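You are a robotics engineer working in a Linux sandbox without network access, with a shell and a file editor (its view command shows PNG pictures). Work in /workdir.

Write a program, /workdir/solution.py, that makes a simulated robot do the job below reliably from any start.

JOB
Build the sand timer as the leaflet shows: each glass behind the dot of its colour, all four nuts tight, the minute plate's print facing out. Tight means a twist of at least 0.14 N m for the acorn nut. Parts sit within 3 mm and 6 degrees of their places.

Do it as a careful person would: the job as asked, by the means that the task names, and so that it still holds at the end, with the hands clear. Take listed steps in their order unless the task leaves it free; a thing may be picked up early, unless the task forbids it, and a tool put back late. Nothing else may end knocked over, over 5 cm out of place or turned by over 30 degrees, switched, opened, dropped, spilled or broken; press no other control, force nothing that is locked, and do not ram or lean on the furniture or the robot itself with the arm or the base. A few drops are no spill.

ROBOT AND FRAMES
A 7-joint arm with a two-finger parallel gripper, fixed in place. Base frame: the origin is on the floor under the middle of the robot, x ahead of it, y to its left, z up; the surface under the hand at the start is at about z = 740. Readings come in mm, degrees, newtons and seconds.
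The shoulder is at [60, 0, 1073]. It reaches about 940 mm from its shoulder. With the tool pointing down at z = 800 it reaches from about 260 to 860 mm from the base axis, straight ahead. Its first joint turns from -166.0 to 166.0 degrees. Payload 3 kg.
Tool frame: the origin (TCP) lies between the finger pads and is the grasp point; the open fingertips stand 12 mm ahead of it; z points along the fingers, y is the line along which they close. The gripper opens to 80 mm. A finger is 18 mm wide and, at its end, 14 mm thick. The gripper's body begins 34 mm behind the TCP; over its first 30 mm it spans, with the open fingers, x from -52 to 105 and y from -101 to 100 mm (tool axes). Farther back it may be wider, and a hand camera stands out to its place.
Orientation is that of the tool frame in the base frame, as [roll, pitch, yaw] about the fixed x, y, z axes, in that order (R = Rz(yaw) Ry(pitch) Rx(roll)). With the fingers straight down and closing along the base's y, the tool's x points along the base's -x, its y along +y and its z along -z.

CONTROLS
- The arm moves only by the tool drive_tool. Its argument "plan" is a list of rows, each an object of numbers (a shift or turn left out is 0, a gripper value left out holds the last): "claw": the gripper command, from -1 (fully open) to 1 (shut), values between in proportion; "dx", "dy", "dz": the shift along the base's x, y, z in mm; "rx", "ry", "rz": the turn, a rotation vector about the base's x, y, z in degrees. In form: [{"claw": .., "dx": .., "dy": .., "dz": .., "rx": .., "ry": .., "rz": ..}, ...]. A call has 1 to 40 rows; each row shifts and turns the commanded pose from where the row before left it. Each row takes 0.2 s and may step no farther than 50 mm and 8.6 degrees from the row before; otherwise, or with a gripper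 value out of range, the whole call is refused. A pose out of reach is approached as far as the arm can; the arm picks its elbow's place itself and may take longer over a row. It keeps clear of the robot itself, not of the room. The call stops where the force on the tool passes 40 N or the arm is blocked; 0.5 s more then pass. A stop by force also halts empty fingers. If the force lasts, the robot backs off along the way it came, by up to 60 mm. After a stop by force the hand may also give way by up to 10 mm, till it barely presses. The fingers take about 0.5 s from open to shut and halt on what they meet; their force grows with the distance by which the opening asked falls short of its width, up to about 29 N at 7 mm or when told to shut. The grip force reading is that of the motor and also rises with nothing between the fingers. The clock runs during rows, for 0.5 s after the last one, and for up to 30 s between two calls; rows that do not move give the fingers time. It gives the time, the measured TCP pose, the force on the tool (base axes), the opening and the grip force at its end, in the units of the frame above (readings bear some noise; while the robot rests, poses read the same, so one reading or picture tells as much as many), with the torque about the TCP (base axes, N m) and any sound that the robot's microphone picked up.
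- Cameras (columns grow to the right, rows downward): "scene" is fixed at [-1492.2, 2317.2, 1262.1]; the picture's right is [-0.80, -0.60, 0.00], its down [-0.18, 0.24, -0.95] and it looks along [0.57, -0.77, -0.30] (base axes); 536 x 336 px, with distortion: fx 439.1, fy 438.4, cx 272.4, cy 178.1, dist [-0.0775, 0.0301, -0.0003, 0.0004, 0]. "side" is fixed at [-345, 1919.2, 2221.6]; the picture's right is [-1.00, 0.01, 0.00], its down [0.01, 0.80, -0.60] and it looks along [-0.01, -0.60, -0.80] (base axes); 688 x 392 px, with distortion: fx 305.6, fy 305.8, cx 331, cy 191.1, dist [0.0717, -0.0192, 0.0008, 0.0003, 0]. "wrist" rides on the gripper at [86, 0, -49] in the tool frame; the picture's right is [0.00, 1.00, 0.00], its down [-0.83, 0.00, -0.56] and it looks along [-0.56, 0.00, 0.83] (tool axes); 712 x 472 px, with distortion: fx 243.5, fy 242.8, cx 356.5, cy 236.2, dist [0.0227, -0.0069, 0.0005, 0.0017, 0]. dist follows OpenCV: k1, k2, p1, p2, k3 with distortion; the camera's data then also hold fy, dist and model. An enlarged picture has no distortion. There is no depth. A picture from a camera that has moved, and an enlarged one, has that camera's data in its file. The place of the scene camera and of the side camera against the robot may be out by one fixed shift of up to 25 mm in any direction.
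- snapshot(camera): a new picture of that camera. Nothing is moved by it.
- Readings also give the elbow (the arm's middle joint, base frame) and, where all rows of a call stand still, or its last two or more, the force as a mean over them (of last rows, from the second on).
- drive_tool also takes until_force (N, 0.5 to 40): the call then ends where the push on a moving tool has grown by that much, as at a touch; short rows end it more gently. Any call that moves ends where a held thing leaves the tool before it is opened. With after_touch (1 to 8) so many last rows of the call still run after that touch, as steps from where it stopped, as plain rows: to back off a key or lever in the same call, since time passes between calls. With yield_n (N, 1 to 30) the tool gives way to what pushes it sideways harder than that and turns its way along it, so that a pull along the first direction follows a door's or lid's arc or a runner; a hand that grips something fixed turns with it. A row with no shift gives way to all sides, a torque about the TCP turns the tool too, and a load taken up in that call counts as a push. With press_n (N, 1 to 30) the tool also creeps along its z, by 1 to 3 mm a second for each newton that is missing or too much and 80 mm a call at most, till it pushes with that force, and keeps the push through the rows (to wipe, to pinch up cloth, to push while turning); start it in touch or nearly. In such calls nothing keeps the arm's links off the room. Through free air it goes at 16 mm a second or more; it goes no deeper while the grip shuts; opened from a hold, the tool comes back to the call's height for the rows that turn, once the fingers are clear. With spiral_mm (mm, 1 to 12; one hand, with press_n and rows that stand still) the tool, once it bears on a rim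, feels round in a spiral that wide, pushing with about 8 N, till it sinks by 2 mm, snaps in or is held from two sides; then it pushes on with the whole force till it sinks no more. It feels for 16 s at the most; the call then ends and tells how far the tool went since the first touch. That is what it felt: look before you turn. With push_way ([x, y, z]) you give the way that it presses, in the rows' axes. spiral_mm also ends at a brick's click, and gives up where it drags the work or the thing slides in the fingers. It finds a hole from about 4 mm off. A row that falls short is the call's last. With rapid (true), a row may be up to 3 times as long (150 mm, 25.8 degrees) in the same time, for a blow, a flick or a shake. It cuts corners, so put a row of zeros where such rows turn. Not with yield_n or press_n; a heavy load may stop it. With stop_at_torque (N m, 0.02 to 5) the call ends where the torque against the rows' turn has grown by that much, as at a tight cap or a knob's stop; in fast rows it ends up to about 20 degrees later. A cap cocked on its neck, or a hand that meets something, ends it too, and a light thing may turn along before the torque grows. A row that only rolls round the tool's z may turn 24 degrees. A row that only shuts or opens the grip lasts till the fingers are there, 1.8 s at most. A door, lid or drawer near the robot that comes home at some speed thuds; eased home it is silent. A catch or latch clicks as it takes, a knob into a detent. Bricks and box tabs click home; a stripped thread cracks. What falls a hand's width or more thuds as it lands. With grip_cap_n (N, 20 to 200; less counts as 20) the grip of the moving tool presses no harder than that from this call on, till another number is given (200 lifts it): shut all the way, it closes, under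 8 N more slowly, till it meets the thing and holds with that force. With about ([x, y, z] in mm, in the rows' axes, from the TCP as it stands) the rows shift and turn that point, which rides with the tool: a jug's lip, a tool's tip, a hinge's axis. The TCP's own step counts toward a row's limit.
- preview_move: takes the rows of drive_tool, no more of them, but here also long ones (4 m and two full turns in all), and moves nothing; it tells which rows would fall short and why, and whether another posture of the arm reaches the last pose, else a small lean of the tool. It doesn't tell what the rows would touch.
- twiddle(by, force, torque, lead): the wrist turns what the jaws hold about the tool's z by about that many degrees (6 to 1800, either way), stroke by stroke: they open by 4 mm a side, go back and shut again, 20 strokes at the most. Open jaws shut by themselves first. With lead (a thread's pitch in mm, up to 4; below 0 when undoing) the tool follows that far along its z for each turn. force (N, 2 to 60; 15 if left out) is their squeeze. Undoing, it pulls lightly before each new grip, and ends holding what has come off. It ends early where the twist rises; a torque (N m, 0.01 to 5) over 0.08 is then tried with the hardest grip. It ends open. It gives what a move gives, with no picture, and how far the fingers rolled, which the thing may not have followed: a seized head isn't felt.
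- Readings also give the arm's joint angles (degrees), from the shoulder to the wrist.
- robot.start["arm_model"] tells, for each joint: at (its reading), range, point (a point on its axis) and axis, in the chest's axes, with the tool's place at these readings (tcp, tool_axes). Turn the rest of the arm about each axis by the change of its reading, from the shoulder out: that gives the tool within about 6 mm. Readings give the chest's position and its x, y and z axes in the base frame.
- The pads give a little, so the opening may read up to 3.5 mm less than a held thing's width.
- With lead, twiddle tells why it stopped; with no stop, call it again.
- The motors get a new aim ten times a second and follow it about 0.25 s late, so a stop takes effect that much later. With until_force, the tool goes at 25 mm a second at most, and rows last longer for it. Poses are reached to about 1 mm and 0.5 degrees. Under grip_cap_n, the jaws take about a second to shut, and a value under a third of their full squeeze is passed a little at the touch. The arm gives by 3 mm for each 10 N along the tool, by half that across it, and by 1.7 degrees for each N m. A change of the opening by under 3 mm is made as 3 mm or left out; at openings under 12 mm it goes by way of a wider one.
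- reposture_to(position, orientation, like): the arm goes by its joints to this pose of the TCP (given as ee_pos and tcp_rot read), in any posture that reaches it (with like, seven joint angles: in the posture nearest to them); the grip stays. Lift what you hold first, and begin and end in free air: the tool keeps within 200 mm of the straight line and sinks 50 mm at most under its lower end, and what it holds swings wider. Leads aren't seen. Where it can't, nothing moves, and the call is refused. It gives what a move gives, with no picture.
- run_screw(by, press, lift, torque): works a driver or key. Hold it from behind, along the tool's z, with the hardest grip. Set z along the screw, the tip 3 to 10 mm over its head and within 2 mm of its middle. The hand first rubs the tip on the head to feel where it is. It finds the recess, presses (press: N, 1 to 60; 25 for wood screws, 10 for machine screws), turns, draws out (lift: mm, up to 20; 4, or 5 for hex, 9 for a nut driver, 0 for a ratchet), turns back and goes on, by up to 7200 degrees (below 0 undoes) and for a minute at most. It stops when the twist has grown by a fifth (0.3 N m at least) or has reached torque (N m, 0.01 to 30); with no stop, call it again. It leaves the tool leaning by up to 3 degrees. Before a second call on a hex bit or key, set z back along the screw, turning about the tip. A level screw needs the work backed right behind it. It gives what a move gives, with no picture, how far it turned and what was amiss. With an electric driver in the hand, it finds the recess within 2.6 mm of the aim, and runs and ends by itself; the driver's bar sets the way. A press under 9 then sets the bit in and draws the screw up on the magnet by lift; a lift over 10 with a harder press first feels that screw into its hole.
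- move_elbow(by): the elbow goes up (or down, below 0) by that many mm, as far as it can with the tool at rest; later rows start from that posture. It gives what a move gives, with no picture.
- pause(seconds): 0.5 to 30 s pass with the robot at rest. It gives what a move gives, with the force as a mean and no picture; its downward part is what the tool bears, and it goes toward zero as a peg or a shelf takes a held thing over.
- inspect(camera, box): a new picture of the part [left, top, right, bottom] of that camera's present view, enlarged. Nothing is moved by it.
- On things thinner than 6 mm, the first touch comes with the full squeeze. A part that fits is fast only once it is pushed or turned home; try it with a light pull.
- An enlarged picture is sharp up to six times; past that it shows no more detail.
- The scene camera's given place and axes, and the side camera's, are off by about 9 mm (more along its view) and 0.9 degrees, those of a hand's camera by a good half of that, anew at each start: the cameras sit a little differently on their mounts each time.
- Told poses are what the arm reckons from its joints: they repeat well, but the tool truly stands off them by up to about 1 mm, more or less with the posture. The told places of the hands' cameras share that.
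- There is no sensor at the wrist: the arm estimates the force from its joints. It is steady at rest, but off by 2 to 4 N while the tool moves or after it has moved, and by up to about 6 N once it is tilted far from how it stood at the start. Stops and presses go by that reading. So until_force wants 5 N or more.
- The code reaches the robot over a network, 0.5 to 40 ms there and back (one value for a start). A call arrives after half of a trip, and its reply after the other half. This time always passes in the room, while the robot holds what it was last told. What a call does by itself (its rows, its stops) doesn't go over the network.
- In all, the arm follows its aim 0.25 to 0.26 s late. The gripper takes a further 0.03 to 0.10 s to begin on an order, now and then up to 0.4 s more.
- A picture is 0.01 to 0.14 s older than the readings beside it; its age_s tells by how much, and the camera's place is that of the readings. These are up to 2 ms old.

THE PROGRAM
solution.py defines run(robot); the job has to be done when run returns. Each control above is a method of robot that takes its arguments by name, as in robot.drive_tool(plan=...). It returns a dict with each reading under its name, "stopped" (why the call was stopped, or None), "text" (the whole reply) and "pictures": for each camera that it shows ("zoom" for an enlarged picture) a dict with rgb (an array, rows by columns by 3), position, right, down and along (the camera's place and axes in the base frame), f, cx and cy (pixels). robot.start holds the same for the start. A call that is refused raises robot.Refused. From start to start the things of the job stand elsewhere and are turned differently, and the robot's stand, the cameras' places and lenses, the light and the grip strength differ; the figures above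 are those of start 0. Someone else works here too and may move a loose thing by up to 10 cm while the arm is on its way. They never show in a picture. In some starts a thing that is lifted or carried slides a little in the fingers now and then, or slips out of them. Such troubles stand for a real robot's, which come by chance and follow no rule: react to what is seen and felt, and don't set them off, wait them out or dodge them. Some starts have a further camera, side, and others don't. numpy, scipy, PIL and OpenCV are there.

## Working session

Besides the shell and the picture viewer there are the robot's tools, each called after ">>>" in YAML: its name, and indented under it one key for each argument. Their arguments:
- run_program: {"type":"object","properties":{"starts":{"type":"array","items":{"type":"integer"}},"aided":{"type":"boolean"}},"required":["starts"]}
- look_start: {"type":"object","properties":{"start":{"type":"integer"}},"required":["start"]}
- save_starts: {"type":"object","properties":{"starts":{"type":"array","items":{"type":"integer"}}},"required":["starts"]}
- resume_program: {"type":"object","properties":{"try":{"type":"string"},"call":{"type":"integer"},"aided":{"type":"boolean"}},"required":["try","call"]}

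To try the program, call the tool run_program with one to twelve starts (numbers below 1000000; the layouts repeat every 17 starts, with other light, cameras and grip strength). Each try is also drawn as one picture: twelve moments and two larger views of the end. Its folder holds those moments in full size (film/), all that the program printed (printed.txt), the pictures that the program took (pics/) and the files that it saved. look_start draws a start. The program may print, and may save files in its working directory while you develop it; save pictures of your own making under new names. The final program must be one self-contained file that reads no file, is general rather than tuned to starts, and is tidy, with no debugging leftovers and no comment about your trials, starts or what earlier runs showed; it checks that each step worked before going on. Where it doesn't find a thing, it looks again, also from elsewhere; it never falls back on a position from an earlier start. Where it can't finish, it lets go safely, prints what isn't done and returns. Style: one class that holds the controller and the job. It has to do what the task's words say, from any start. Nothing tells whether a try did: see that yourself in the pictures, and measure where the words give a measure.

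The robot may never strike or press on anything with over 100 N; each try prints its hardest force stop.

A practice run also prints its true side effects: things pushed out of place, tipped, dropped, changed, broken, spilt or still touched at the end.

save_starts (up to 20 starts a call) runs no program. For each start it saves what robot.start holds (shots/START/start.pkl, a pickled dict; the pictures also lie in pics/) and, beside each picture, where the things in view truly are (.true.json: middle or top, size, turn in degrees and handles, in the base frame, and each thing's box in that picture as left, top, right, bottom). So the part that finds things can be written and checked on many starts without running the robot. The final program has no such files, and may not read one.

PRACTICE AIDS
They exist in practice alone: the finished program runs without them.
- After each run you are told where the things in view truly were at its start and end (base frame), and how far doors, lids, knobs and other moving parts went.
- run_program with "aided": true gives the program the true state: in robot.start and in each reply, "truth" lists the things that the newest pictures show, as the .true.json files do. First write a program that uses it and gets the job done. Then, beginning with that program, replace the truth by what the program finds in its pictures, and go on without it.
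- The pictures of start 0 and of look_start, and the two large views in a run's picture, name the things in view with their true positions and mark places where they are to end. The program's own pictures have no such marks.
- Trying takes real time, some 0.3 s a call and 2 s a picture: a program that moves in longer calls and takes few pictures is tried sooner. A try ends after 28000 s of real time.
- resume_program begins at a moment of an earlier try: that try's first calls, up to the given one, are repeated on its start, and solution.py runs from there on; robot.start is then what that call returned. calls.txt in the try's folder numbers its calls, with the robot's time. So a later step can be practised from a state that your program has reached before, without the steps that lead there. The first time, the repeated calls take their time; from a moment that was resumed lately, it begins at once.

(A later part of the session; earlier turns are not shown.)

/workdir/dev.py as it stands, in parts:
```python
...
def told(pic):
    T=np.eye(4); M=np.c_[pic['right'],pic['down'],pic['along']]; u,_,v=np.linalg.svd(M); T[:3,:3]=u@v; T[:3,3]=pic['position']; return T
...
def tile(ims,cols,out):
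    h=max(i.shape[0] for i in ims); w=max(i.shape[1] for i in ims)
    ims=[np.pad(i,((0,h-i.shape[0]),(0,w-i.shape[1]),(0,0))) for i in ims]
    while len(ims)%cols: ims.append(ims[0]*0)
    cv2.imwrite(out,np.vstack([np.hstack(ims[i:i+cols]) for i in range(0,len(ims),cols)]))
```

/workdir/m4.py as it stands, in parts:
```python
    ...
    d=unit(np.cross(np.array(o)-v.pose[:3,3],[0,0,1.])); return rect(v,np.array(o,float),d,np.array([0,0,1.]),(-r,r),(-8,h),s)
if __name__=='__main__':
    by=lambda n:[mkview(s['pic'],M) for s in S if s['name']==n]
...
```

```bash
cd /workdir; cat src/d_vision.py src/e_arm.py; cat dev.py; cat mont.py
```

```text
# ---------------------------------------------------------------- pictures

def project(view, points):
    """Pixels and depths of points in a view."""
    local = (np.asarray(points, float) - view.pose[:3, 3]) @ view.pose[:3, :3]
    depth = local[..., 2]
    return local[..., :2] / np.maximum(depth, 1.0)[..., None] * view.focal + view.centre, depth


def cast(view, pixels, height):
    """Where the rays through pixels meet the level plane at a height."""
    flat = (np.asarray(pixels, float) - view.centre) / view.focal
    rays = np.concatenate([flat, np.ones_like(flat[..., :1])], -1) @ view.pose[:3, :3].T
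    return view.pose[:3, 3] + rays * ((height - view.pose[2, 3]) / np.minimum(rays[..., 2:], -1e-3))


def in_frame(view, pixels, border=3):
    rows, columns = view.rgb.shape[:2]
    return ((pixels > border) & (pixels < [columns - 1 - border, rows - 1 - border])).all(-1)


def sample(image, pixels):
    pixels = pixels.astype(np.float32)
    return cv2.remap(image, pixels[..., 0], pixels[..., 1], cv2.INTER_LINEAR, borderMode=cv2.BORDER_REPLICATE)


def find_edges(view):
    """Adds to a view its colour gradients and, for eight directions, the distance to the nearest edge."""
    if hasattr(view, "tensor"):
        return
    smooth = cv2.GaussianBlur(view.rgb.astype(np.float32), (0, 0), 1.1)
    gx, gy = (cv2.Sobel(smooth, cv2.CV_32F, *order, scale=1 / 8) for order in ((1, 0), (0, 1)))
    view.tensor = np.dstack([(gx * gx).sum(2), (gx * gy).sum(2), (gy * gy).sum(2)])
    xx, xy, yy = view.tensor.transpose(2, 0, 1)
    strength = np.sqrt((xx + yy + np.hypot(xx - yy, 2 * xy)) / 2)
    direction = np.arctan2(2 * xy, xx - yy) / 2
    view.floor = max(1.6, 2.8 * float(np.percentile(strength, 35)))
    dx, dy = ((strength * 50 * f(direction)).astype(np.int16) for f in (np.cos, np.sin))
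    edges = cv2.Canny(dx, dy, 50 * view.floor, 90 * view.floor, L2gradient=True) > 0
    view.distance = []
    for index in range(8):
        along = np.abs((direction - index * np.pi / 8 + np.pi / 2) % np.pi - np.pi / 2) < 0.36
        view.distance.append(cv2.distanceTransform((~(edges & along)).astype(np.uint8), cv2.DIST_L2, 3))
    view.distance = np.minimum(view.distance, 255).astype(np.uint8)


def outline(view, edges, pose):
    """A model's edge points that a view can show: their places, pixels and normals in the picture."""
    rows = edges(apply(inverse(pose), view.pose[:3, 3]))
    points = apply(pose, rows[:, :3])
    pixels, depth = project(view, points)
    along = unit(project(view, points + 0.1 * rows[:, 3:] @ pose[:3, :3].T)[0] - pixels)
    keep = (depth > 20) & in_frame(view, pixels)
    keep[keep] = ~view.hidden[tuple(pixels[keep].astype(int).T[::-1])]
    return points[keep], pixels[keep], along[keep, ::-1] * [1, -1]


def edge_distance(view, pixels, normals):
    find_edges(view)
    index = np.round(np.arctan2(normals[..., 1], normals[..., 0]) / (np.pi / 8)).astype(int) % 8
    column = np.clip(np.round(pixels[..., 0]).astype(int), 0, view.rgb.shape[1] - 1)
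    row = np.clip(np.round(pixels[..., 1]).astype(int), 0, view.rgb.shape[0] - 1)
    return view.distance[index, row, column].astype(np.float32)


def match_shifts(views, edges, pose, shifts, slack):
    """For each shift of a pose, the share of the model's edges within slack mm of an edge in the pictures."""
    total, count = np.zeros(len(shifts)), 0
    for view in views:
        points, _, normals = outline(view, edges, pose)
        if len(points):
            every = 1 + len(points) // 250
            pixels, depth = project(view, points[::every] + shifts[:, None])
            allowed = np.maximum(1.5, slack * view.focal / np.median(depth))
            total += np.exp(-(edge_distance(view, pixels, normals[::every]) / allowed) ** 2).sum(1) * every
            count += pixels.shape[1] * every
    return total / max(count, 30)


def match(views, edges, pose, slack=0.35):
    return match_shifts(views, edges, pose, np.zeros((1, 3)), slack)[0]


def grid_shifts(reach, step, axes=np.eye(3)[:2]):
    ticks = np.arange(-round(reach / step), round(reach / step) + 1) * step
    return np.array(list(product(ticks, repeat=len(axes)))) @ axes


def snap(view, edges, pose, reach):
    """Pairs model edge points with the picture's edges up to reach mm away: points, pixels, normals."""
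    find_edges(view)
    points, pixels, normals = outline(view, edges, pose)
    if len(points) < 3:
        return points[:0], pixels[:0], normals[:0]
    span = max(2.0, reach * view.focal / np.median(project(view, points)[1]))
    offsets = np.arange(-np.ceil(span) - 1, np.ceil(span) + 1.5, 0.5)
    probes = pixels[:, None] + offsets[:, None] * normals[:, None]
    xx, xy, yy = sample(view.tensor, probes).transpose(2, 0, 1)
    nx, ny = normals[:, :1], normals[:, 1:]
    across = np.sqrt(np.maximum(nx * nx * xx + 2 * nx * ny * xy + ny * ny * yy, 0))
    before, here, after = across[:, :-4], across[:, 2:-2], across[:, 4:]
    peak = (here >= before) & (here > after) & (here > view.floor) & (here ** 2 > 0.75 * (xx + yy)[:, 2:-2])
    merit = peak * np.sqrt(here) * np.exp(-(offsets[2:-2] / span) ** 2)
    at = np.arange(len(points)), merit.argmax(1)
    bend = np.minimum(before[at] - 2 * here[at] + after[at], -1e-6)
    offset = offsets[2:-2][at[1]] + np.clip((before[at] - after[at]) / (2 * bend), -0.6, 0.6)
    found = merit[at] > 0
    return points[found], (pixels + offset[:, None] * normals)[found], normals[found]


def refine(views, edges, pose, freedom, reaches=(1.5, 1.0, 0.6, 0.4, 0.4)):
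    """Fits a pose to the pictures' edges.

    The rows of freedom are the steps (as for nudge) that the pose may take, each as long as it is likely.
    """
    freedom = np.asarray(freedom, float)
    total = np.zeros(len(freedom))
    for reach in reaches:
        slopes, errors = [np.zeros((0, len(freedom)))], [np.zeros(0)]
        for view in views:
            points, targets, normals = snap(view, edges, pose, reach)
            pixels, depth = project(view, points)
            moves = freedom[:, None, :3] + np.cross(np.radians(freedom[:, None, 3:]), points - pose[:3, 3])
            scale = depth / view.focal
            slopes.append((((project(view, points + 1e-3 * moves)[0] - pixels) * 1e3 * normals).sum(-1) * scale).T)
            errors.append(((targets - pixels) * normals).sum(-1) * scale)
        slopes, errors = np.concatenate(slopes), np.concatenate(errors)
        step = np.zeros(len(freedom))
        for width in (reach, reach / 2, reach / 3):
            weights = 4 / (1 + ((errors - slopes @ step) / width) ** 2) ** 2
            step = np.linalg.solve(slopes.T * weights @ slopes + np.eye(len(freedom)), slopes.T * weights @ errors - total)
        total += step
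        pose = nudge(pose, step @ freedom)
    return pose


# ---------------------------------------------------------------- the arm

DOWN = np.diag([-1.0, 1.0, -1.0, 1.0])


def read_arm(start):
    """The arm's kinematic model, moved into the base frame."""
    model = start["arm_model"]
    chest = shift(*start["chest position"])
    chest[:3, :3] = np.transpose(start["chest axes"])
    axes = unit(np.array(model["axis"]) @ chest[:3, :3].T)
    tool = shift(*model["tcp"])
    tool[:3, :3] = Rotation.from_matrix(np.transpose(model["tool_axes"])).as_matrix()
    return SimpleNamespace(at=np.array(model["at"]), limits=np.array(model["range"]).T, axes=axes,
                           crosses=np.array([np.cross(np.eye(3), axis) for axis in axes]),
                           points=apply(chest, model["point"]), tool=chest @ tool)


def forward(arm, joints):
    """For rows of joint angles: the tool's poses, and each joint's axis and a point on it."""
    angles = np.radians(joints - arm.at)[..., None, None]
    turns = np.eye(3) + np.sin(angles) * arm.crosses + (1 - np.cos(angles)) * (arm.crosses @ arm.crosses)
    links = np.tile(np.eye(4), joints.shape + (1, 1))
    links[..., :3, :3] = turns
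    links[..., :3, 3] = arm.points - (turns @ arm.points[..., None])[..., 0]
    for i in range(1, 7):
        links[:, i] = links[:, i - 1] @ links[:, i]
    axes = (links[..., :3, :3] @ arm.axes[..., None])[..., 0]
    points = (links[..., :3, :3] @ arm.points[..., None])[..., 0] + links[..., :3, 3]
    return links[:, 6] @ arm.tool, axes, points


def solve_arm(arm, poses, joints, rounds, upright=0.0):
    """Joint angles that reach the poses, found from a guess, and whether each does so within the joints' ranges.

    With upright above zero the elbow is drawn to stand over the line from the shoulder to the wrist.
    """
    joints = np.array(joints, float)
    for _ in range(rounds):
        tool, axes, points = forward(arm, joints)
        rotation = Rotation.from_matrix(poses[:, :3, :3] @ tool[:, :3, :3].transpose(0, 2, 1)).as_rotvec()
        error = np.c_[(poses[:, :3, 3] - tool[:, :3, 3]) / 400, rotation]
        slopes = np.concatenate([np.cross(axes, tool[:, None, :3, 3] - points) / 400, axes], 2)
        damping = (1e-4 + 0.05 * (error ** 2).sum(1))[:, None, None] * np.eye(6)
        solver = slopes @ np.linalg.inv(slopes.transpose(0, 2, 1) @ slopes + damping)
        pull = -upright * np.radians(joints) * [0, 0, 1, 0, 0.1, 0, 0]
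        error -= (pull[:, None] @ slopes)[:, 0]
        joints += np.clip(np.degrees(pull + (solver @ error[..., None])[..., 0]), -25, 25)
        joints[:, 3] = np.maximum(joints[:, 3], 31)
    tool = forward(arm, joints)[0]
    reached = (np.abs(tool - poses)[:, :3].reshape(-1, 12) < np.tile([0.01, 0.01, 0.01, 1.0], 3)).all(1)
    return joints, reached & ((joints > arm.limits[0] + 2) & (joints < arm.limits[1] - 2)).all(1)


def postures(arm, poses):
    """The usual posture, elbow up, for each of some tool poses, and whether it is in reach."""
    poses = np.asarray(poses)
    joints = np.tile([0.0, 25, 0, 105, 0, 50, 0], (len(poses), 1))
    joints[:, 0] = heading((poses[:, :3, 3] - 200 * poses[:, :3, 2] - arm.points[0]).T)
    tool = forward(arm, joints)[0]
    relative = tool[:, :3, :3].transpose(0, 2, 1) @ poses[:, :3, :3]
    joints[:, 6] = np.degrees(np.arctan2(relative[:, 1, 0] - relative[:, 0, 1], relative[:, 0, 0] + relative[:, 1, 1]))
    joints = solve_arm(arm, poses, joints, 16, upright=0.5)[0]
    middle = arm.limits[:, 6].mean()
    joints[:, 6] = (joints[:, 6] - middle + 180) % 360 - 180 + middle
    return solve_arm(arm, poses, joints, 6)

import pickle,glob,numpy as np,cv2
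def load_src(*names):
    g={}
    src=''.join(open(f).read() for f in sorted(glob.glob('/workdir/src/*.py')) if not names or f.split('/')[-1][0] in names)
    open('/workdir/v/_all.py','w').write(src)
    exec(compile(src,'/workdir/v/_all.py','exec'),g); return g
def told(pic):
    T=np.eye(4); M=np.c_[pic['right'],pic['down'],pic['along']]; u,_,v=np.linalg.svd(M); T[:3,:3]=u@v; T[:3,3]=pic['position']; return T
from types import SimpleNamespace
def mkview(pic,M=np.eye(4)):
    T=told(pic)
    return SimpleNamespace(rgb=pic['rgb'],focal=pic['f'],centre=np.array([pic['cx'],pic['cy']]),told=T,pose=T@M,hidden=np.zeros(pic['rgb'].shape[:2],bool))
def overlay(g,view,edges,pose,s=1,im=None,col=(0,255,255)):
    if im is None: im=cv2.resize(view.rgb[...,::-1].copy(),None,fx=s,fy=s,interpolation=cv2.INTER_CUBIC)
    P,px,n=g['outline'](view,edges,pose)
    if len(px):
        d=g['edge_distance'](view,px,n)
        for p,e in zip(px,d):
            cv2.circle(im,tuple(np.round(((p+.5)*s-.5)*16).astype(int)),16 if s>=1 else 8,col if e<=1.5 else (255,0,255),-1,cv2.LINE_AA,4)
    return im
def tile(ims,cols,out):
    h=max(i.shape[0] for i in ims); w=max(i.shape[1] for i in ims)
    ims=[np.pad(i,((0,h-i.shape[0]),(0,w-i.shape[1]),(0,0))) for i in ims]
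    while len(ims)%cols: ims.append(ims[0]*0)
    cv2.imwrite(out,np.vstack([np.hstack(ims[i:i+cols]) for i in range(0,len(ims),cols)]))
import sys,cv2,numpy as np
# usage: mont.py out cols w [r] files...
out=sys.argv[1]; cols=int(sys.argv[2]); w=int(sys.argv[3]); fs=sys.argv[4:]
rot=fs[0]=='r'
if rot: fs=fs[1:]
ims=[]
for f in fs:
    im=cv2.imread(f)
    if rot: im=im[::-1,::-1]
    im=cv2.resize(im,(w,int(w*im.shape[0]/im.shape[1])),interpolation=cv2.INTER_CUBIC if w>im.shape[1] else cv2.INTER_AREA)
    cv2.putText(im,f.split('/')[-1][:-4],(3,12),0,0.45,(0,0,255),1); ims.append(im)
h=max(i.shape[0] for i in ims)
ims=[np.pad(i,((0,h-i.shape[0]),(0,0),(0,0))) for i in ims]
while len(ims)%cols: ims.append(ims[0]*0)
cv2.imwrite(out,np.vstack([np.hstack(ims[i:i+cols]) for i in range(0,len(ims),cols)]))
```

>>> run_program:
  starts: [12,13,14,15,16,19,22,26]
  aided: true

```text
start 12: the program ran to its end; ended at 49 s after 62 calls; force stops 0; side effects: none; picture: runs/014_start12/film.png
truly, at the start (base frame, mm): timer base middle [610.0, -90.0, 808.0], turned -88.0 degrees; cork seat middle [672.0, 270.0, 750.0], turned -139.0 degrees; blue sand glass middle [592.0, 187.0, 793.0], turned 88.0 degrees; steel cap middle [435.0, 264.0, 753.0], turned -17.0 degrees; cork seat middle [500.0, 428.0, 750.0], turned 173.0 degrees; yellow sand glass middle [589.0, 117.0, 793.0], turned 88.0 degrees; steel cap middle [712.0, 24.0, 753.0], turned 92.0 degrees; cork seat middle [727.0, 164.0, 750.0], turned 140.0 degrees; red sand glass middle [778.0, 395.0, 787.0], turned 78.0 degrees; steel cap middle [497.0, -152.0, 753.0], turned 58.0 degrees; spindle middle [765.0, -300.0, 796.0], turned 84.0 degrees; spindle middle [759.0, -360.0, 796.0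], turned 84.0 degrees; spindle middle [752.0, -419.0, 796.0], turned 84.0 degrees; spindle middle [746.0, -479.0, 796.0], turned 84.0 degrees; timer top middle [678.0, -381.0, 764.0], turned -96.0 degrees; minute plate middle [746.0, -86.0, 761.0], turned -83.0 degrees
truly, at the end (base frame, mm): timer base middle [610.0, -90.0, 808.0], turned -88.0 degrees; cork seat middle [672.0, 270.0, 750.0], turned -139.0 degrees; blue sand glass middle [592.0, 187.0, 793.0], turned 88.0 degrees; steel cap middle [435.0, 264.0, 753.0], turned -17.0 degrees; cork seat middle [500.0, 428.0, 750.0], turned 173.0 degrees; yellow sand glass middle [589.0, 117.0, 793.0], turned 88.0 degrees; steel cap middle [712.0, 24.0, 753.0], turned 92.0 degrees; cork seat middle [727.0, 164.0, 750.0], turned 140.0 degrees; red sand glass middle [778.0, 395.0, 787.0], turned 78.0 degrees; steel cap middle [497.0, -152.0, 753.0], turned 58.0 degrees; spindle middle [765.0, -300.0, 796.0], turned 84.0 degrees; spindle middle [759.0, -360.0, 796.0], turned 84.0 degrees; spindle middle [752.0, -419.0, 796.0], turned 84.0 degrees; spindle middle [746.0, -479.0, 796.0], turned 84.0 degrees; timer top middle [678.0, -381.0, 764.0], turned -96.0 degrees; minute plate middle [746.0, -86.0, 761.0], turned -83.0 degrees

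start 13: the program ran to its end; ended at 49 s after 62 calls; force stops 0; side effects: none; picture: runs/014_start13/film.png
truly, at the start (base frame, mm): timer base middle [644.0, -8.0, 808.0], turned 57.0 degrees; cork seat middle [418.0, 291.0, 750.0], turned 34.0 degrees; blue sand glass middle [737.0, 319.0, 793.0], turned 91.0 degrees; steel cap middle [597.0, 218.0, 753.0], turned 164.0 degrees; cork seat middle [867.0, 354.0, 750.0], turned 8.0 degrees; yellow sand glass middle [738.0, 249.0, 793.0], turned 91.0 degrees; steel cap middle [667.0, 376.0, 753.0], turned 104.0 degrees; cork seat middle [531.0, 156.0, 750.0], turned 90.0 degrees; red sand glass middle [736.0, 389.0, 793.0], turned 91.0 degrees; steel cap middle [777.0, 155.0, 753.0], turned 18.0 degrees; spindle middle [825.0, -223.0, 796.0], turned 78.0 degrees; spindle middle [812.0, -282.0, 796.0], turned 78.0 degrees; spindle middle [799.0, -340.0, 796.0], turned 78.0 degrees; spindle middle [786.0, -399.0, 796.0], turned 78.0 degrees; timer top middle [730.0, -294.0, 764.0], turned -102.0 degrees; minute plate middle [839.0, 59.0, 761.0], turned -88.0 degrees
truly, at the end (base frame, mm): timer base middle [644.0, -8.0, 808.0], turned 57.0 degrees; cork seat middle [418.0, 291.0, 750.0], turned 34.0 degrees; blue sand glass middle [737.0, 319.0, 793.0], turned 91.0 degrees; steel cap middle [597.0, 218.0, 753.0], turned 164.0 degrees; cork seat middle [867.0, 354.0, 750.0], turned 8.0 degrees; yellow sand glass middle [738.0, 249.0, 793.0], turned 91.0 degrees; steel cap middle [667.0, 376.0, 753.0], turned 104.0 degrees; cork seat middle [531.0, 156.0, 750.0], turned 90.0 degrees; red sand glass middle [736.0, 389.0, 793.0], turned 91.0 degrees; steel cap middle [777.0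, 155.0, 753.0], turned 18.0 degrees; spindle middle [825.0, -223.0, 796.0], turned 78.0 degrees; spindle middle [812.0, -282.0, 796.0], turned 78.0 degrees; spindle middle [799.0, -340.0, 796.0], turned 78.0 degrees; spindle middle [786.0, -399.0, 796.0], turned 78.0 degrees; timer top middle [730.0, -294.0, 764.0], turned -102.0 degrees; minute plate middle [839.0, 59.0, 761.0], turned -88.0 degrees

start 14: the program ran to its end; ended at 49 s after 62 calls; force stops 0; side effects: none; picture: runs/014_start14/film.png
truly, at the start (base frame, mm): timer base middle [627.0, 82.0, 808.0], turned 74.0 degrees; cork seat middle [583.0, 319.0, 750.0], turned 136.0 degrees; blue sand glass middle [696.0, 379.0, 793.0], turned 114.0 degrees; steel cap middle [463.0, 521.0, 753.0], turned -59.0 degrees; cork seat middle [492.0, 377.0, 750.0], turned 174.0 degrees; yellow sand glass middle [724.0, 315.0, 793.0], turned 114.0 degrees; steel cap middle [819.0, 364.0, 753.0], turned -135.0 degrees; cork seat middle [759.0, 162.0, 750.0], turned 49.0 degrees; red sand glass middle [667.0, 443.0, 793.0], turned 114.0 degrees; steel cap middle [432.0, 123.0, 753.0], turned 142.0 degrees; spindle middle [732.0, -190.0, 796.0], turned 92.0 degrees; spindle middle [734.0, -249.0, 796.0], turned 92.0 degrees; spindle middle [736.0, -309.0, 796.0], turned 92.0 degrees; spindle middle [737.0, -369.0, 796.0], turned 92.0 degrees; timer top middle [483.0, -228.0, 746.0], turned 89.0 degrees; minute plate middle [766.0, 60.0, 761.0], turned -73.0 degrees
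truly, at the end (base frame, mm): timer base middle [627.0, 82.0, 808.0], turned 74.0 degrees; cork seat middle [583.0, 319.0, 750.0], turned 136.0 degrees; blue sand glass middle [696.0, 379.0, 793.0], turned 114.0 degrees; steel cap middle [463.0, 521.0, 753.0], turned -59.0 degrees; cork seat middle [492.0, 377.0, 750.0], turned 174.0 degrees; yellow sand glass middle [724.0, 315.0, 793.0], turned 114.0 degrees; steel cap middle [819.0, 364.0, 753.0], turned -135.0 degrees; cork seat middle [759.0, 162.0, 750.0], turned 49.0 degrees; red sand glass middle [667.0, 443.0, 793.0], turned 114.0 degrees; steel cap middle [432.0, 123.0, 753.0], turned 142.0 degrees; spindle middle [732.0, -190.0, 796.0], turned 92.0 degrees; spindle middle [734.0, -249.0, 796.0], turned 92.0 degrees; spindle middle [736.0, -309.0, 796.0], turned 92.0 degrees; spindle middle [737.0, -369.0, 796.0], turned 92.0 degrees; timer top middle [483.0, -228.0, 746.0], turned 89.0 degrees; minute plate middle [766.0, 60.0, 761.0], turned -73.0 degrees

start 15: the program ran to its end; ended at 48 s after 62 calls; force stops 0; side effects: none; picture: runs/014_start15/film.png
truly, at the start (base frame, mm): timer base middle [458.0, 531.0, 808.0], turned -50.0 degrees; cork seat middle [30.0, 669.0, 750.0], turned -116.0 degrees; blue sand glass middle [257.0, 758.0, 793.0], turned 149.0 degrees; steel cap middle [346.0, 461.0, 753.0], turned 104.0 degrees; cork seat middle [469.0, 678.0, 750.0], turned -133.0 degrees; yellow sand glass middle [317.0, 722.0, 793.0], turned 149.0 degrees; cork seat middle [394.0, 423.0, 750.0], turned 4.0 degrees; red sand glass middle [198.0, 795.0, 793.0], turned 149.0 degrees; steel cap middle [338.0, 627.0, 753.0], turned 28.0 degrees; spindle middle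 [668.0, 491.0, 796.0], turned 139.0 degrees; spindle middle [714.0, 452.0, 796.0], turned 139.0 degrees; spindle middle [759.0, 413.0, 796.0], turned 139.0 degrees; spindle middle [805.0, 374.0, 796.0], turned 139.0 degrees; timer top middle [699.0, 308.0, 763.0], turned -41.0 degrees; minute plate middle [540.0, 614.0, 761.0], turned -63.0 degrees; acorn nut middle [407.0, 336.0, 750.0], turned 121.0 degrees
truly, at the end (base frame, mm): timer base middle [458.0, 531.0, 808.0], turned -50.0 degrees; cork seat middle [30.0, 669.0, 750.0], turned -116.0 degrees; blue sand glass middle [257.0, 758.0, 793.0], turned 149.0 degrees; steel cap middle [346.0, 461.0, 753.0], turned 104.0 degrees; cork seat middle [469.0, 678.0, 750.0], turned -133.0 degrees; yellow sand glass middle [317.0, 722.0, 793.0], turned 149.0 degrees; steel cap middle [103.0, 692.0, 753.0], turned -130.0 degrees; cork seat middle [394.0, 423.0, 750.0], turned 4.0 degrees; red sand glass middle [198.0, 795.0, 793.0], turned 149.0 degrees; steel cap middle [338.0, 627.0, 753.0], turned 28.0 degrees; spindle middle [668.0, 491.0, 796.0], turned 139.0 degrees; spindle middle [714.0, 452.0, 796.0], turned 139.0 degrees; spindle middle [759.0, 413.0, 796.0], turned 139.0 degrees; spindle middle [805.0, 374.0, 796.0], turned 139.0 degrees; timer top middle [699.0, 308.0, 763.0], turned -41.0 degrees; minute plate middle [540.0, 614.0, 761.0], turned -63.0 degrees

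start 16: the program ran to its end; ended at 49 s after 62 calls; force stops 0; side effects: none; picture: runs/014_start16/film.png
truly, at the start (base frame, mm): timer base middle [448.0, 133.0, 808.0], turned -57.0 degrees; cork seat middle [656.0, 41.0, 750.0], turned -90.0 degrees; blue sand glass middle [696.0, 292.0, 793.0], turned 86.0 degrees; steel cap middle [551.0, 364.0, 753.0], turned -142.0 degrees; cork seat middle [855.0, 368.0, 750.0], turned 84.0 degrees; yellow sand glass middle [692.0, 222.0, 793.0], turned 86.0 degrees; steel cap middle [599.0, 45.0, 753.0], turned 110.0 degrees; cork seat middle [682.0, 479.0, 750.0], turned -125.0 degrees; red sand glass middle [701.0, 362.0, 793.0], turned 86.0 degrees; steel cap middle [528.0, 448.0, 753.0], turned -6.0 degrees; spindle middle [759.0, -201.0, 796.0], turned 97.0 degrees; spindle middle [767.0, -260.0, 796.0], turned 97.0 degrees; spindle middle [774.0, -320.0, 796.0], turned 97.0 degrees; spindle middle [781.0, -379.0, 796.0], turned 97.0 degrees; timer top middle [649.0, -51.0, 746.0], turned 176.0 degrees; minute plate middle [787.0, 7.0, 761.0], turned -86.0 degrees
truly, at the end (base frame, mm): timer base middle [448.0, 133.0, 808.0], turned -57.0 degrees; cork seat middle [656.0, 41.0, 750.0], turned -90.0 degrees; blue sand glass middle [696.0, 292.0, 793.0], turned 86.0 degrees; steel cap middle [551.0, 364.0, 753.0], turned -142.0 degrees; cork seat middle [855.0, 368.0, 750.0], turned 84.0 degrees; yellow sand glass middle [692.0, 222.0, 793.0], turned 86.0 degrees; steel cap middle [599.0, 45.0, 753.0], turned 110.0 degrees; cork seat middle [682.0, 479.0, 750.0], turned -125.0 degrees; red sand glass middle [701.0, 362.0, 793.0], turned 86.0 degrees; steel cap middle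 [528.0, 448.0, 753.0], turned -6.0 degrees; spindle middle [759.0, -201.0, 796.0], turned 97.0 degrees; spindle middle [767.0, -260.0, 796.0], turned 97.0 degrees; spindle middle [774.0, -320.0, 796.0], turned 97.0 degrees; spindle middle [781.0, -379.0, 796.0], turned 97.0 degrees; timer top middle [649.0, -51.0, 746.0], turned 176.0 degrees; minute plate middle [787.0, 7.0, 761.0], turned -86.0 degrees

start 19: the program ran to its end; ended at 49 s after 62 calls; force stops 0; side effects: none; picture: runs/014_start19/film.png
truly, at the start (base frame, mm): timer base middle [656.0, 33.0, 808.0], turned 73.0 degrees; cork seat middle [516.0, 80.0, 750.0], turned 98.0 degrees; blue sand glass middle [687.0, 297.0, 793.0], turned 86.0 degrees; steel cap middle [821.0, 290.0, 753.0], turned 11.0 degrees; cork seat middle [537.0, 353.0, 750.0], turned -40.0 degrees; yellow sand glass middle [681.0, 227.0, 793.0], turned 86.0 degrees; steel cap middle [439.0, 318.0, 753.0], turned -148.0 degrees; cork seat middle [417.0, 95.0, 750.0], turned 4.0 degrees; red sand glass middle [774.0, 476.0, 787.0], turned 25.0 degrees; steel cap middle [818.0, 406.0, 753.0], turned -161.0 degrees; spindle middle [781.0, -175.0, 796.0], turned 79.0 degrees; spindle middle [770.0, -234.0, 796.0], turned 79.0 degrees; spindle middle [758.0, -292.0, 796.0], turned 79.0 degrees; spindle middle [747.0, -351.0, 796.0], turned 79.0 degrees; timer top middle [473.0, -163.0, 746.0], turned 79.0 degrees; minute plate middle [780.0, 50.0, 761.0], turned -90.0 degrees
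truly, at the end (base frame, mm): timer base middle [656.0, 33.0, 808.0], turned 73.0 degrees; cork seat middle [516.0, 80.0, 750.0], turned 98.0 degrees; blue sand glass middle [687.0, 297.0, 793.0], turned 86.0 degrees; cork seat middle [537.0, 353.0, 750.0], turned -40.0 degrees; yellow sand glass middle [681.0, 227.0, 793.0], turned 86.0 degrees; steel cap middle [439.0, 318.0, 753.0], turned -148.0 degrees; cork seat middle [417.0, 95.0, 750.0], turned 4.0 degrees; red sand glass middle [774.0, 476.0, 787.0], turned 25.0 degrees; steel cap middle [818.0, 406.0, 753.0], turned -161.0 degrees; spindle middle [781.0, -175.0, 796.0], turned 79.0 degrees; spindle middle [747.0, -351.0, 796.0], turned 79.0 degrees; timer top middle [473.0, -163.0, 746.0], turned 79.0 degrees; minute plate middle [780.0, 50.0, 761.0], turned -90.0 degrees; acorn nut middle [577.0, -154.0, 754.0], turned 102.0 degrees; slotted block middle [780.0, 50.0, 747.0], turned -90.0 degrees; timer leaflet middle [932.0, 35.0, 873.0], turned -92.0 degrees

start 22: the program ran to its end; ended at 48 s after 62 calls; force stops 0; side effects: none; picture: runs/014_start22/film.png
truly, at the start (base frame, mm): timer base middle [587.0, 99.0, 808.0], turned 159.0 degrees; cork seat middle [728.0, 553.0, 750.0], turned 177.0 degrees; blue sand glass middle [634.0, 455.0, 793.0], turned 80.0 degrees; steel cap middle [526.0, 394.0, 753.0], turned -176.0 degrees; cork seat middle [751.0, 294.0, 750.0], turned -4.0 degrees; yellow sand glass middle [673.0, 234.0, 787.0], turned 53.0 degrees; steel cap middle [581.0, 278.0, 753.0], turned 100.0 degrees; cork seat middle [775.0, 468.0, 750.0], turned -93.0 degrees; red sand glass middle [646.0, 524.0, 793.0], turned 80.0 degrees; steel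 cap middle [477.0, 333.0, 753.0], turned 60.0 degrees; spindle middle [804.0, -136.0, 796.0], turned 94.0 degrees; spindle middle [809.0, -196.0, 796.0], turned 94.0 degrees; spindle middle [813.0, -256.0, 796.0], turned 94.0 degrees; spindle middle [818.0, -316.0, 796.0], turned 94.0 degrees; timer top middle [467.0, -255.0, 746.0], turned -76.0 degrees; minute plate middle [760.0, 120.0, 761.0], turned -85.0 degrees
truly, at the end (base frame, mm): timer base middle [587.0, 99.0, 808.0], turned 159.0 degrees; cork seat middle [728.0, 553.0, 750.0], turned 177.0 degrees; blue sand glass middle [634.0, 455.0, 793.0], turned 80.0 degrees; steel cap middle [526.0, 394.0, 753.0], turned -176.0 degrees; cork seat middle [751.0, 294.0, 750.0], turned -4.0 degrees; yellow sand glass middle [673.0, 234.0, 787.0], turned 53.0 degrees; steel cap middle [581.0, 278.0, 753.0], turned 100.0 degrees; cork seat middle [775.0, 468.0, 750.0], turned -93.0 degrees; red sand glass middle [646.0, 524.0, 793.0], turned 80.0 degrees; steel cap middle [477.0, 333.0, 753.0], turned 60.0 degrees; spindle middle [804.0, -136.0, 796.0], turned 94.0 degrees; spindle middle [809.0, -196.0, 796.0], turned 94.0 degrees; spindle middle [813.0, -256.0, 796.0], turned 94.0 degrees; spindle middle [818.0, -316.0, 796.0], turned 94.0 degrees; timer top middle [467.0, -255.0, 746.0], turned -76.0 degrees; minute plate middle [760.0, 120.0, 761.0], turned -85.0 degrees

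start 26: the program ran to its end; ended at 49 s after 62 calls; force stops 0; side effects: none; picture: runs/014_start26/film.png
truly, at the start (base frame, mm): timer base middle [656.0, -17.0, 808.0], turned -95.0 degrees; cork seat middle [603.0, 155.0, 750.0], turned -39.0 degrees; blue sand glass middle [731.0, 256.0, 793.0], turned 125.0 degrees; steel cap middle [440.0, 118.0, 753.0], turned 158.0 degrees; cork seat middle [518.0, 230.0, 750.0], turned -119.0 degrees; yellow sand glass middle [771.0, 198.0, 793.0], turned 125.0 degrees; steel cap middle [504.0, 129.0, 753.0], turned 45.0 degrees; cork seat middle [523.0, -18.0, 750.0], turned -31.0 degrees; red sand glass middle [691.0, 314.0, 793.0], turned 125.0 degrees; steel cap middle [479.0, 282.0, 753.0], turned -9.0 degrees; spindle middle [751.0, -224.0, 796.0], turned 95.0 degrees; spindle middle [756.0, -283.0, 796.0], turned 95.0 degrees; spindle middle [761.0, -343.0, 796.0], turned 95.0 degrees; spindle middle [766.0, -403.0, 796.0], turned 95.0 degrees; timer top middle [681.0, -320.0, 764.0], turned -85.0 degrees; minute plate middle [764.0, -69.0, 761.0], turned -96.0 degrees
truly, at the end (base frame, mm): timer base middle [656.0, -17.0, 808.0], turned -95.0 degrees; cork seat middle [603.0, 155.0, 750.0], turned -39.0 degrees; blue sand glass middle [731.0, 256.0, 793.0], turned 125.0 degrees; steel cap middle [440.0, 118.0, 753.0], turned 158.0 degrees; cork seat middle [518.0, 230.0, 750.0], turned -119.0 degrees; yellow sand glass middle [771.0, 198.0, 793.0], turned 125.0 degrees; steel cap middle [504.0, 129.0, 753.0], turned 45.0 degrees; cork seat middle [523.0, -18.0, 750.0], turned -31.0 degrees; red sand glass middle [691.0, 314.0, 793.0], turned 125.0 degrees; steel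 cap middle [479.0, 282.0, 753.0], turned -9.0 degrees; spindle middle [751.0, -224.0, 796.0], turned 95.0 degrees; spindle middle [756.0, -283.0, 796.0], turned 95.0 degrees; spindle middle [761.0, -343.0, 796.0], turned 95.0 degrees; spindle middle [766.0, -403.0, 796.0], turned 95.0 degrees; timer top middle [681.0, -320.0, 764.0], turned -85.0 degrees; minute plate middle [764.0, -69.0, 761.0], turned -96.0 degrees
```

```bash
cd /workdir; pkill -f mon.txt; cat > sv.py <<'E'
import pickle,glob,numpy as np,cv2
from dev import *
def path(n):
    return sorted(glob.glob(f'/workdir/runs/01[34]_start{n}/survey.pkl'))[-1]
STARTS=list(range(17))+[19,22,26]
def stitch(pics):
    f=max(p['f'] for p in pics)
    lo=np.min([[-p['cx']*f/p['f'],-p['cy']*f/p['f']] for p in pics],0)
    hi=np.max([[(p['rgb'].shape[1]-1-p['cx'])*f/p['f'],(p['rgb'].shape[0]-1-p['cy'])*f/p['f']] for p in pics],0)
    size=tuple(int(v)+1 for v in hi-lo); out=np.zeros(size[::-1]+(3,),np.uint8)
    for p in pics:
        s=f/p['f']; A=np.array([[s,0,-p['cx']*s-lo[0]],[0,s,-p['cy']*s-lo[1]]])
        cv2.warpAffine(p['rgb'],A,size,out,cv2.INTER_LINEAR,cv2.BORDER_TRANSPARENT)
    return out,f,-lo
def load(n):
    d=pickle.load(open(path(n),'rb')); views=[]
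    for v in d['views']:
        for p in v['pics']: p['rgb']=cv2.imdecode(p['rgb'],1)
        rgb,f,c=stitch(v['pics']); T=told(v['pics'][0])
        views.append(SimpleNamespace(name=v['name'],rgb=rgb,focal=f,centre=c,pose=T,told=T,tool=v['tool'],gap=v['gap'],hidden=np.zeros(rgb.shape[:2],bool),pics=v['pics']))
    th=[]
    for t in d['truth']+d['start']['truth']:
        if not any(t['name']==u['name'] and np.hypot(*np.subtract(t['centre'][:2],u['centre'][:2]))<8 for u in th): th.append(t)
    return d,views,th
if __name__=='__main__':
    for n in STARTS:
        d,views,th=load(n)
        print(n,[v.name[0] for v in views],views[3].rgb.shape,[p['f'] for p in views[3].pics][:2])
        for t in th:
            if t['name'] not in('cork seat','steel cap','spindle') and 'glass' not in t['name']: print('   ',t['name'],t['centre'],t['yaw'],t['size'])
E
python sv.py | head -150
```

```text
0 ['s', 'a', 'a', 'n', 'n', 'n', 'f', 'f', 'f', 'b', 'b', 'b', 'b'] (947, 1419, 3) [478.3, 479.8]
    timer base [591.0, -55.0, 808.0] 169.0 [210.0, 116.0, 137.0]
    timer top [470.0, -298.0, 746.0] 94.0 [188.0, 84.0, 12.0]
    minute plate [750.0, 11.0, 761.0] -104.0 [130.0, 3.0, 32.0]
    acorn nut [594.0, -179.0, 750.0] 113.0 [22.0, 21.0, 28.0]
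    acorn nut [678.0, -178.0, 750.0] 147.0 [22.0, 21.0, 28.0]
1 ['s', 'a', 'a', 'n', 'n', 'n', 'f', 'f', 'f', 'b', 'b', 'b', 'b'] (947, 1419, 3) [478.3, 479.8]
    timer base [646.0, 38.0, 808.0] -99.0 [210.0, 116.0, 137.0]
    timer top [650.0, -353.0, 764.0] 90.0 [188.0, 84.0, 12.0]
    minute plate [763.0, 71.0, 761.0] -86.0 [130.0, 3.0, 32.0]
2 ['s', 'a', 'a', 'n', 'n', 'n', 'f', 'f', 'f', 'b', 'b', 'b', 'b'] (947, 1419, 3) [478.3, 479.8]
    timer base [656.0, 33.0, 808.0] 73.0 [210.0, 116.0, 137.0]
    timer top [473.0, -163.0, 746.0] 79.0 [188.0, 84.0, 12.0]
    minute plate [780.0, 50.0, 761.0] -90.0 [130.0, 3.0, 32.0]
    acorn nut [577.0, -154.0, 754.0] 102.0 [22.0, 21.0, 28.0]
    acorn nut [581.0, -196.0, 750.0] 98.0 [22.0, 21.0, 28.0]
    acorn nut [580.0, -295.0, 750.0] -29.0 [22.0, 21.0, 28.0]
    acorn nut [453.0, -366.0, 750.0] 98.0 [22.0, 21.0, 28.0]
    holder block [687.0, 297.0, 750.0] -94.0 [220.0, 60.0, 20.0]
3 ['s', 'a', 'a', 'n', 'n', 'n', 'f', 'f', 'f', 'b', 'b', 'b', 'b'] (947, 1419, 3) [478.3, 479.8]
    timer base [519.0, 35.0, 808.0] -15.0 [210.0, 116.0, 137.0]
    timer top [713.0, -191.0, 764.0] -90.0 [188.0, 84.0, 12.0]
    minute plate [759.0, 82.0, 761.0] -103.0 [130.0, 3.0, 32.0]
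4 ['s', 'a', 'a', 'n', 'n', 'n', 'f', 'f', 'f', 'b', 'b', 'b', 'b'] (947, 1419, 3) [478.3, 479.8]
    timer base [596.0, 95.0, 808.0] -90.0 [210.0, 116.0, 137.0]
    timer top [639.0, -255.0, 764.0] 96.0 [188.0, 84.0, 12.0]
    minute plate [742.0, 38.0, 761.0] -67.0 [130.0, 3.0, 32.0]
    acorn nut [565.0, -81.0, 754.0] 62.0 [22.0, 21.0, 28.0]
5 ['s', 'a', 'a', 'n', 'n', 'n', 'f', 'f', 'f', 'b', 'b', 'b', 'b'] (947, 1419, 3) [478.3, 479.8]
    timer base [587.0, 99.0, 808.0] 159.0 [210.0, 116.0, 137.0]
    timer top [467.0, -255.0, 746.0] -76.0 [188.0, 84.0, 12.0]
    minute plate [760.0, 120.0, 761.0] -85.0 [130.0, 3.0, 32.0]
6 ['s', 'a', 'a', 'n', 'n', 'n', 'f', 'f', 'f', 'b', 'b', 'b', 'b'] (947, 1419, 3) [478.3, 479.8]
    timer base [656.0, 7.0, 808.0] 104.0 [210.0, 116.0, 137.0]
    timer top [687.0, -278.0, 764.0] -83.0 [188.0, 84.0, 12.0]
    minute plate [780.0, 50.0, 761.0] -90.0 [130.0, 3.0, 32.0]
    acorn nut [537.0, 19.0, 750.0] 118.0 [22.0, 21.0, 28.0]
7 ['s', 'a', 'a', 'n', 'n', 'n', 'f', 'f', 'f', 'b', 'b', 'b', 'b'] (947, 1419, 3) [478.3, 479.8]
    timer base [620.0, 135.0, 808.0] 94.0 [210.0, 116.0, 137.0]
    timer top [713.0, -189.0, 764.0] 84.0 [188.0, 84.0, 12.0]
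    minute plate [805.0, 148.0, 761.0] -91.0 [130.0, 3.0, 32.0]
8 ['s', 'a', 'a', 'n', 'n', 'n', 'f', 'f', 'f', 'b', 'b', 'b', 'b'] (947, 1419, 3) [478.3, 479.8]
    timer base [605.0, 2.0, 808.0] -81.0 [210.0, 116.0, 137.0]
    timer top [702.0, -418.0, 760.0] -72.0 [188.0, 84.0, 12.0]
    minute plate [747.0, -60.0, 761.0] -86.0 [130.0, 3.0, 32.0]
    acorn nut [504.0, -208.0, 754.0] 85.0 [22.0, 21.0, 28.0]
    acorn nut [495.0, -273.0, 750.0] 176.0 [22.0, 21.0, 28.0]
    acorn nut [502.0, -358.0, 754.0] 110.0 [22.0, 21.0, 28.0]
9 ['s', 'a', 'a', 'n', 'n', 'n', 'f', 'f', 'f', 'b', 'b', 'b', 'b'] (947, 1419, 3) [478.3, 479.8]
    timer base [656.0, -17.0, 808.0] -95.0 [210.0, 116.0, 137.0]
    timer top [681.0, -320.0, 764.0] -85.0 [188.0, 84.0, 12.0]
    minute plate [764.0, -69.0, 761.0] -96.0 [130.0, 3.0, 32.0]
    acorn nut [512.0, -128.0, 754.0] 111.0 [22.0, 21.0, 28.0]
    acorn nut [519.0, -237.0, 750.0] -125.0 [22.0, 21.0, 28.0]
    holder block [731.0, 256.0, 750.0] -55.0 [220.0, 60.0, 20.0]
10 ['s', 'a', 'a', 'n', 'n', 'n', 'f', 'f', 'f', 'b', 'b', 'b', 'b'] (947, 1419, 3) [478.3, 479.8]
    timer base [648.0, -29.0, 808.0] -86.0 [210.0, 116.0, 137.0]
    timer top [465.0, -372.0, 746.0] -77.0 [188.0, 84.0, 12.0]
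    minute plate [757.0, 43.0, 761.0] -85.0 [130.0, 3.0, 32.0]
    acorn nut [437.0, -117.0, 750.0] -39.0 [22.0, 21.0, 28.0]
    acorn nut [551.0, -186.0, 754.0] 58.0 [22.0, 21.0, 28.0]
    acorn nut [565.0, -291.0, 750.0] -169.0 [22.0, 21.0, 28.0]
11 ['s', 'a', 'a', 'n', 'n', 'n', 'f', 'f', 'f', 'b', 'b', 'b'] (947, 1419, 3) [478.3, 479.8]
    timer base [429.0, 37.0, 808.0] -11.0 [210.0, 116.0, 137.0]
    timer top [697.0, -235.0, 764.0] -94.0 [188.0, 84.0, 12.0]
    minute plate [785.0, 101.0, 761.0] -89.0 [130.0, 3.0, 32.0]
    acorn nut [597.0, -3.0, 750.0] 49.0 [22.0, 21.0, 28.0]
    acorn nut [511.0, -138.0, 750.0] -103.0 [22.0, 21.0, 28.0]
    acorn nut [417.0, -250.0, 750.0] 36.0 [22.0, 21.0, 28.0]
12 ['s', 'a', 'a', 'n', 'n', 'n', 'f', 'f', 'f', 'b', 'b', 'b', 'b'] (947, 1419, 3) [478.3, 479.8]
    timer base [610.0, -90.0, 808.0] -88.0 [210.0, 116.0, 137.0]
    timer top [678.0, -381.0, 764.0] -96.0 [188.0, 84.0, 12.0]
    minute plate [746.0, -86.0, 761.0] -83.0 [130.0, 3.0, 32.0]
13 ['s', 'a', 'a', 'n', 'n', 'n', 'f', 'f', 'f', 'b', 'b', 'b', 'b'] (947, 1419, 3) [478.3, 479.8]
    timer base [644.0, -8.0, 808.0] 57.0 [210.0, 116.0, 137.0]
    timer top [730.0, -294.0, 764.0] -102.0 [188.0, 84.0, 12.0]
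    minute plate [839.0, 59.0, 761.0] -88.0 [130.0, 3.0, 32.0]
14 ['s', 'a', 'a', 'n', 'n', 'n', 'f', 'f', 'f', 'b', 'b', 'b', 'b'] (947, 1419, 3) [478.3, 479.8]
    timer base [627.0, 82.0, 808.0] 74.0 [210.0, 116.0, 137.0]
    timer top [483.0, -228.0, 746.0] 89.0 [188.0, 84.0, 12.0]
    minute plate [766.0, 60.0, 761.0] -73.0 [130.0, 3.0, 32.0]
15 ['s', 'a', 'a', 'n', 'n', 'n', 'f', 'f', 'f', 'b', 'b', 'b', 'b'] (947, 1419, 3) [478.3, 479.8]
    timer base [458.0, 531.0, 808.0] -50.0 [210.0, 116.0, 137.0]
    timer top [699.0, 308.0, 763.0] -41.0 [188.0, 84.0, 12.0]
    minute plate [540.0, 614.0, 761.0] -63.0 [130.0, 3.0, 32.0]
    acorn nut [407.0, 336.0, 750.0] 121.0 [22.0, 21.0, 28.0]
    acorn nut [509.0, 218.0, 754.0] 106.0 [22.0, 21.0, 28.0]
16 ['s', 'a', 'a', 'n', 'n', 'n', 'f', 'f', 'f', 'b', 'b', 'b', 'b'] (947, 1419, 3) [478.3, 479.8]
    timer base [448.0, 133.0, 808.0] -57.0 [210.0, 116.0, 137.0]
    timer top [649.0, -51.0, 746.0] 176.0 [188.0, 84.0, 12.0]
    minute plate [787.0, 7.0, 761.0] -86.0 [130.0, 3.0, 32.0]
19 ['s', 'a', 'a', 'n', 'n', 'n', 'f', 'f', 'f', 'b', 'b', 'b', 'b'] (947, 1419, 3) [478.3, 479.8]
    timer base [656.0, 33.0, 808.0] 73.0 [210.0, 116.0, 137.0]
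    timer top [473.0, -163.0, 746.0] 79.0 [188.0, 84.0, 12.0]
    minute plate [780.0, 50.0, 761.0] -90.0 [130.0, 3.0, 32.0]
    acorn nut [577.0, -154.0, 754.0] 102.0 [22.0, 21.0, 28.0]
    acorn nut [581.0, -196.0, 750.0] 98.0 [22.0, 21.0, 28.0]
    acorn nut [580.0, -295.0, 750.0] -29.0 [22.0, 21.0, 28.0]
    acorn nut [453.0, -366.0, 750.0] 98.0 [22.0, 21.0, 28.0]
22 ['s', 'a', 'a', 'n', 'n', 'n', 'f', 'f', 'f', 'b', 'b', 'b', 'b'] (947, 1419, 3) [478.3, 479.8]
    timer base [587.0, 99.0, 808.0] 159.0 [210.0, 116.0, 137.0]
    timer top [467.0, -255.0, 746.0] -76.0 [188.0, 84.0, 12.0]
    minute plate [760.0, 120.0, 761.0] -85.0 [130.0, 3.0, 32.0]
26 ['s', 'a', 'a', 'n', 'n', 'n', 'f', 'f', 'f', 'b', 'b', 'b', 'b'] (947, 1419, 3) [478.3, 479.8]
    timer base [656.0, -17.0, 808.0] -95.0 [210.0, 116.0, 137.0]
    timer top [681.0, -320.0, 764.0] -85.0 [188.0, 84.0, 12.0]
    minute plate [764.0, -69.0, 761.0] -96.0 [130.0, 3.0, 32.0]
```

```bash
cd /workdir; cat > t1.py <<'E'
from sv import *
import sys
for n in map(int,sys.argv[1:]):
    d,views,th=load(n)
    tile([cv2.resize(v.rgb[...,::-1],(660,440),interpolation=cv2.INTER_AREA) for v in views[:12]],3,f'v/s{n}.png')
E
python t1.py 2 15 8
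```

```text
(no output)
```

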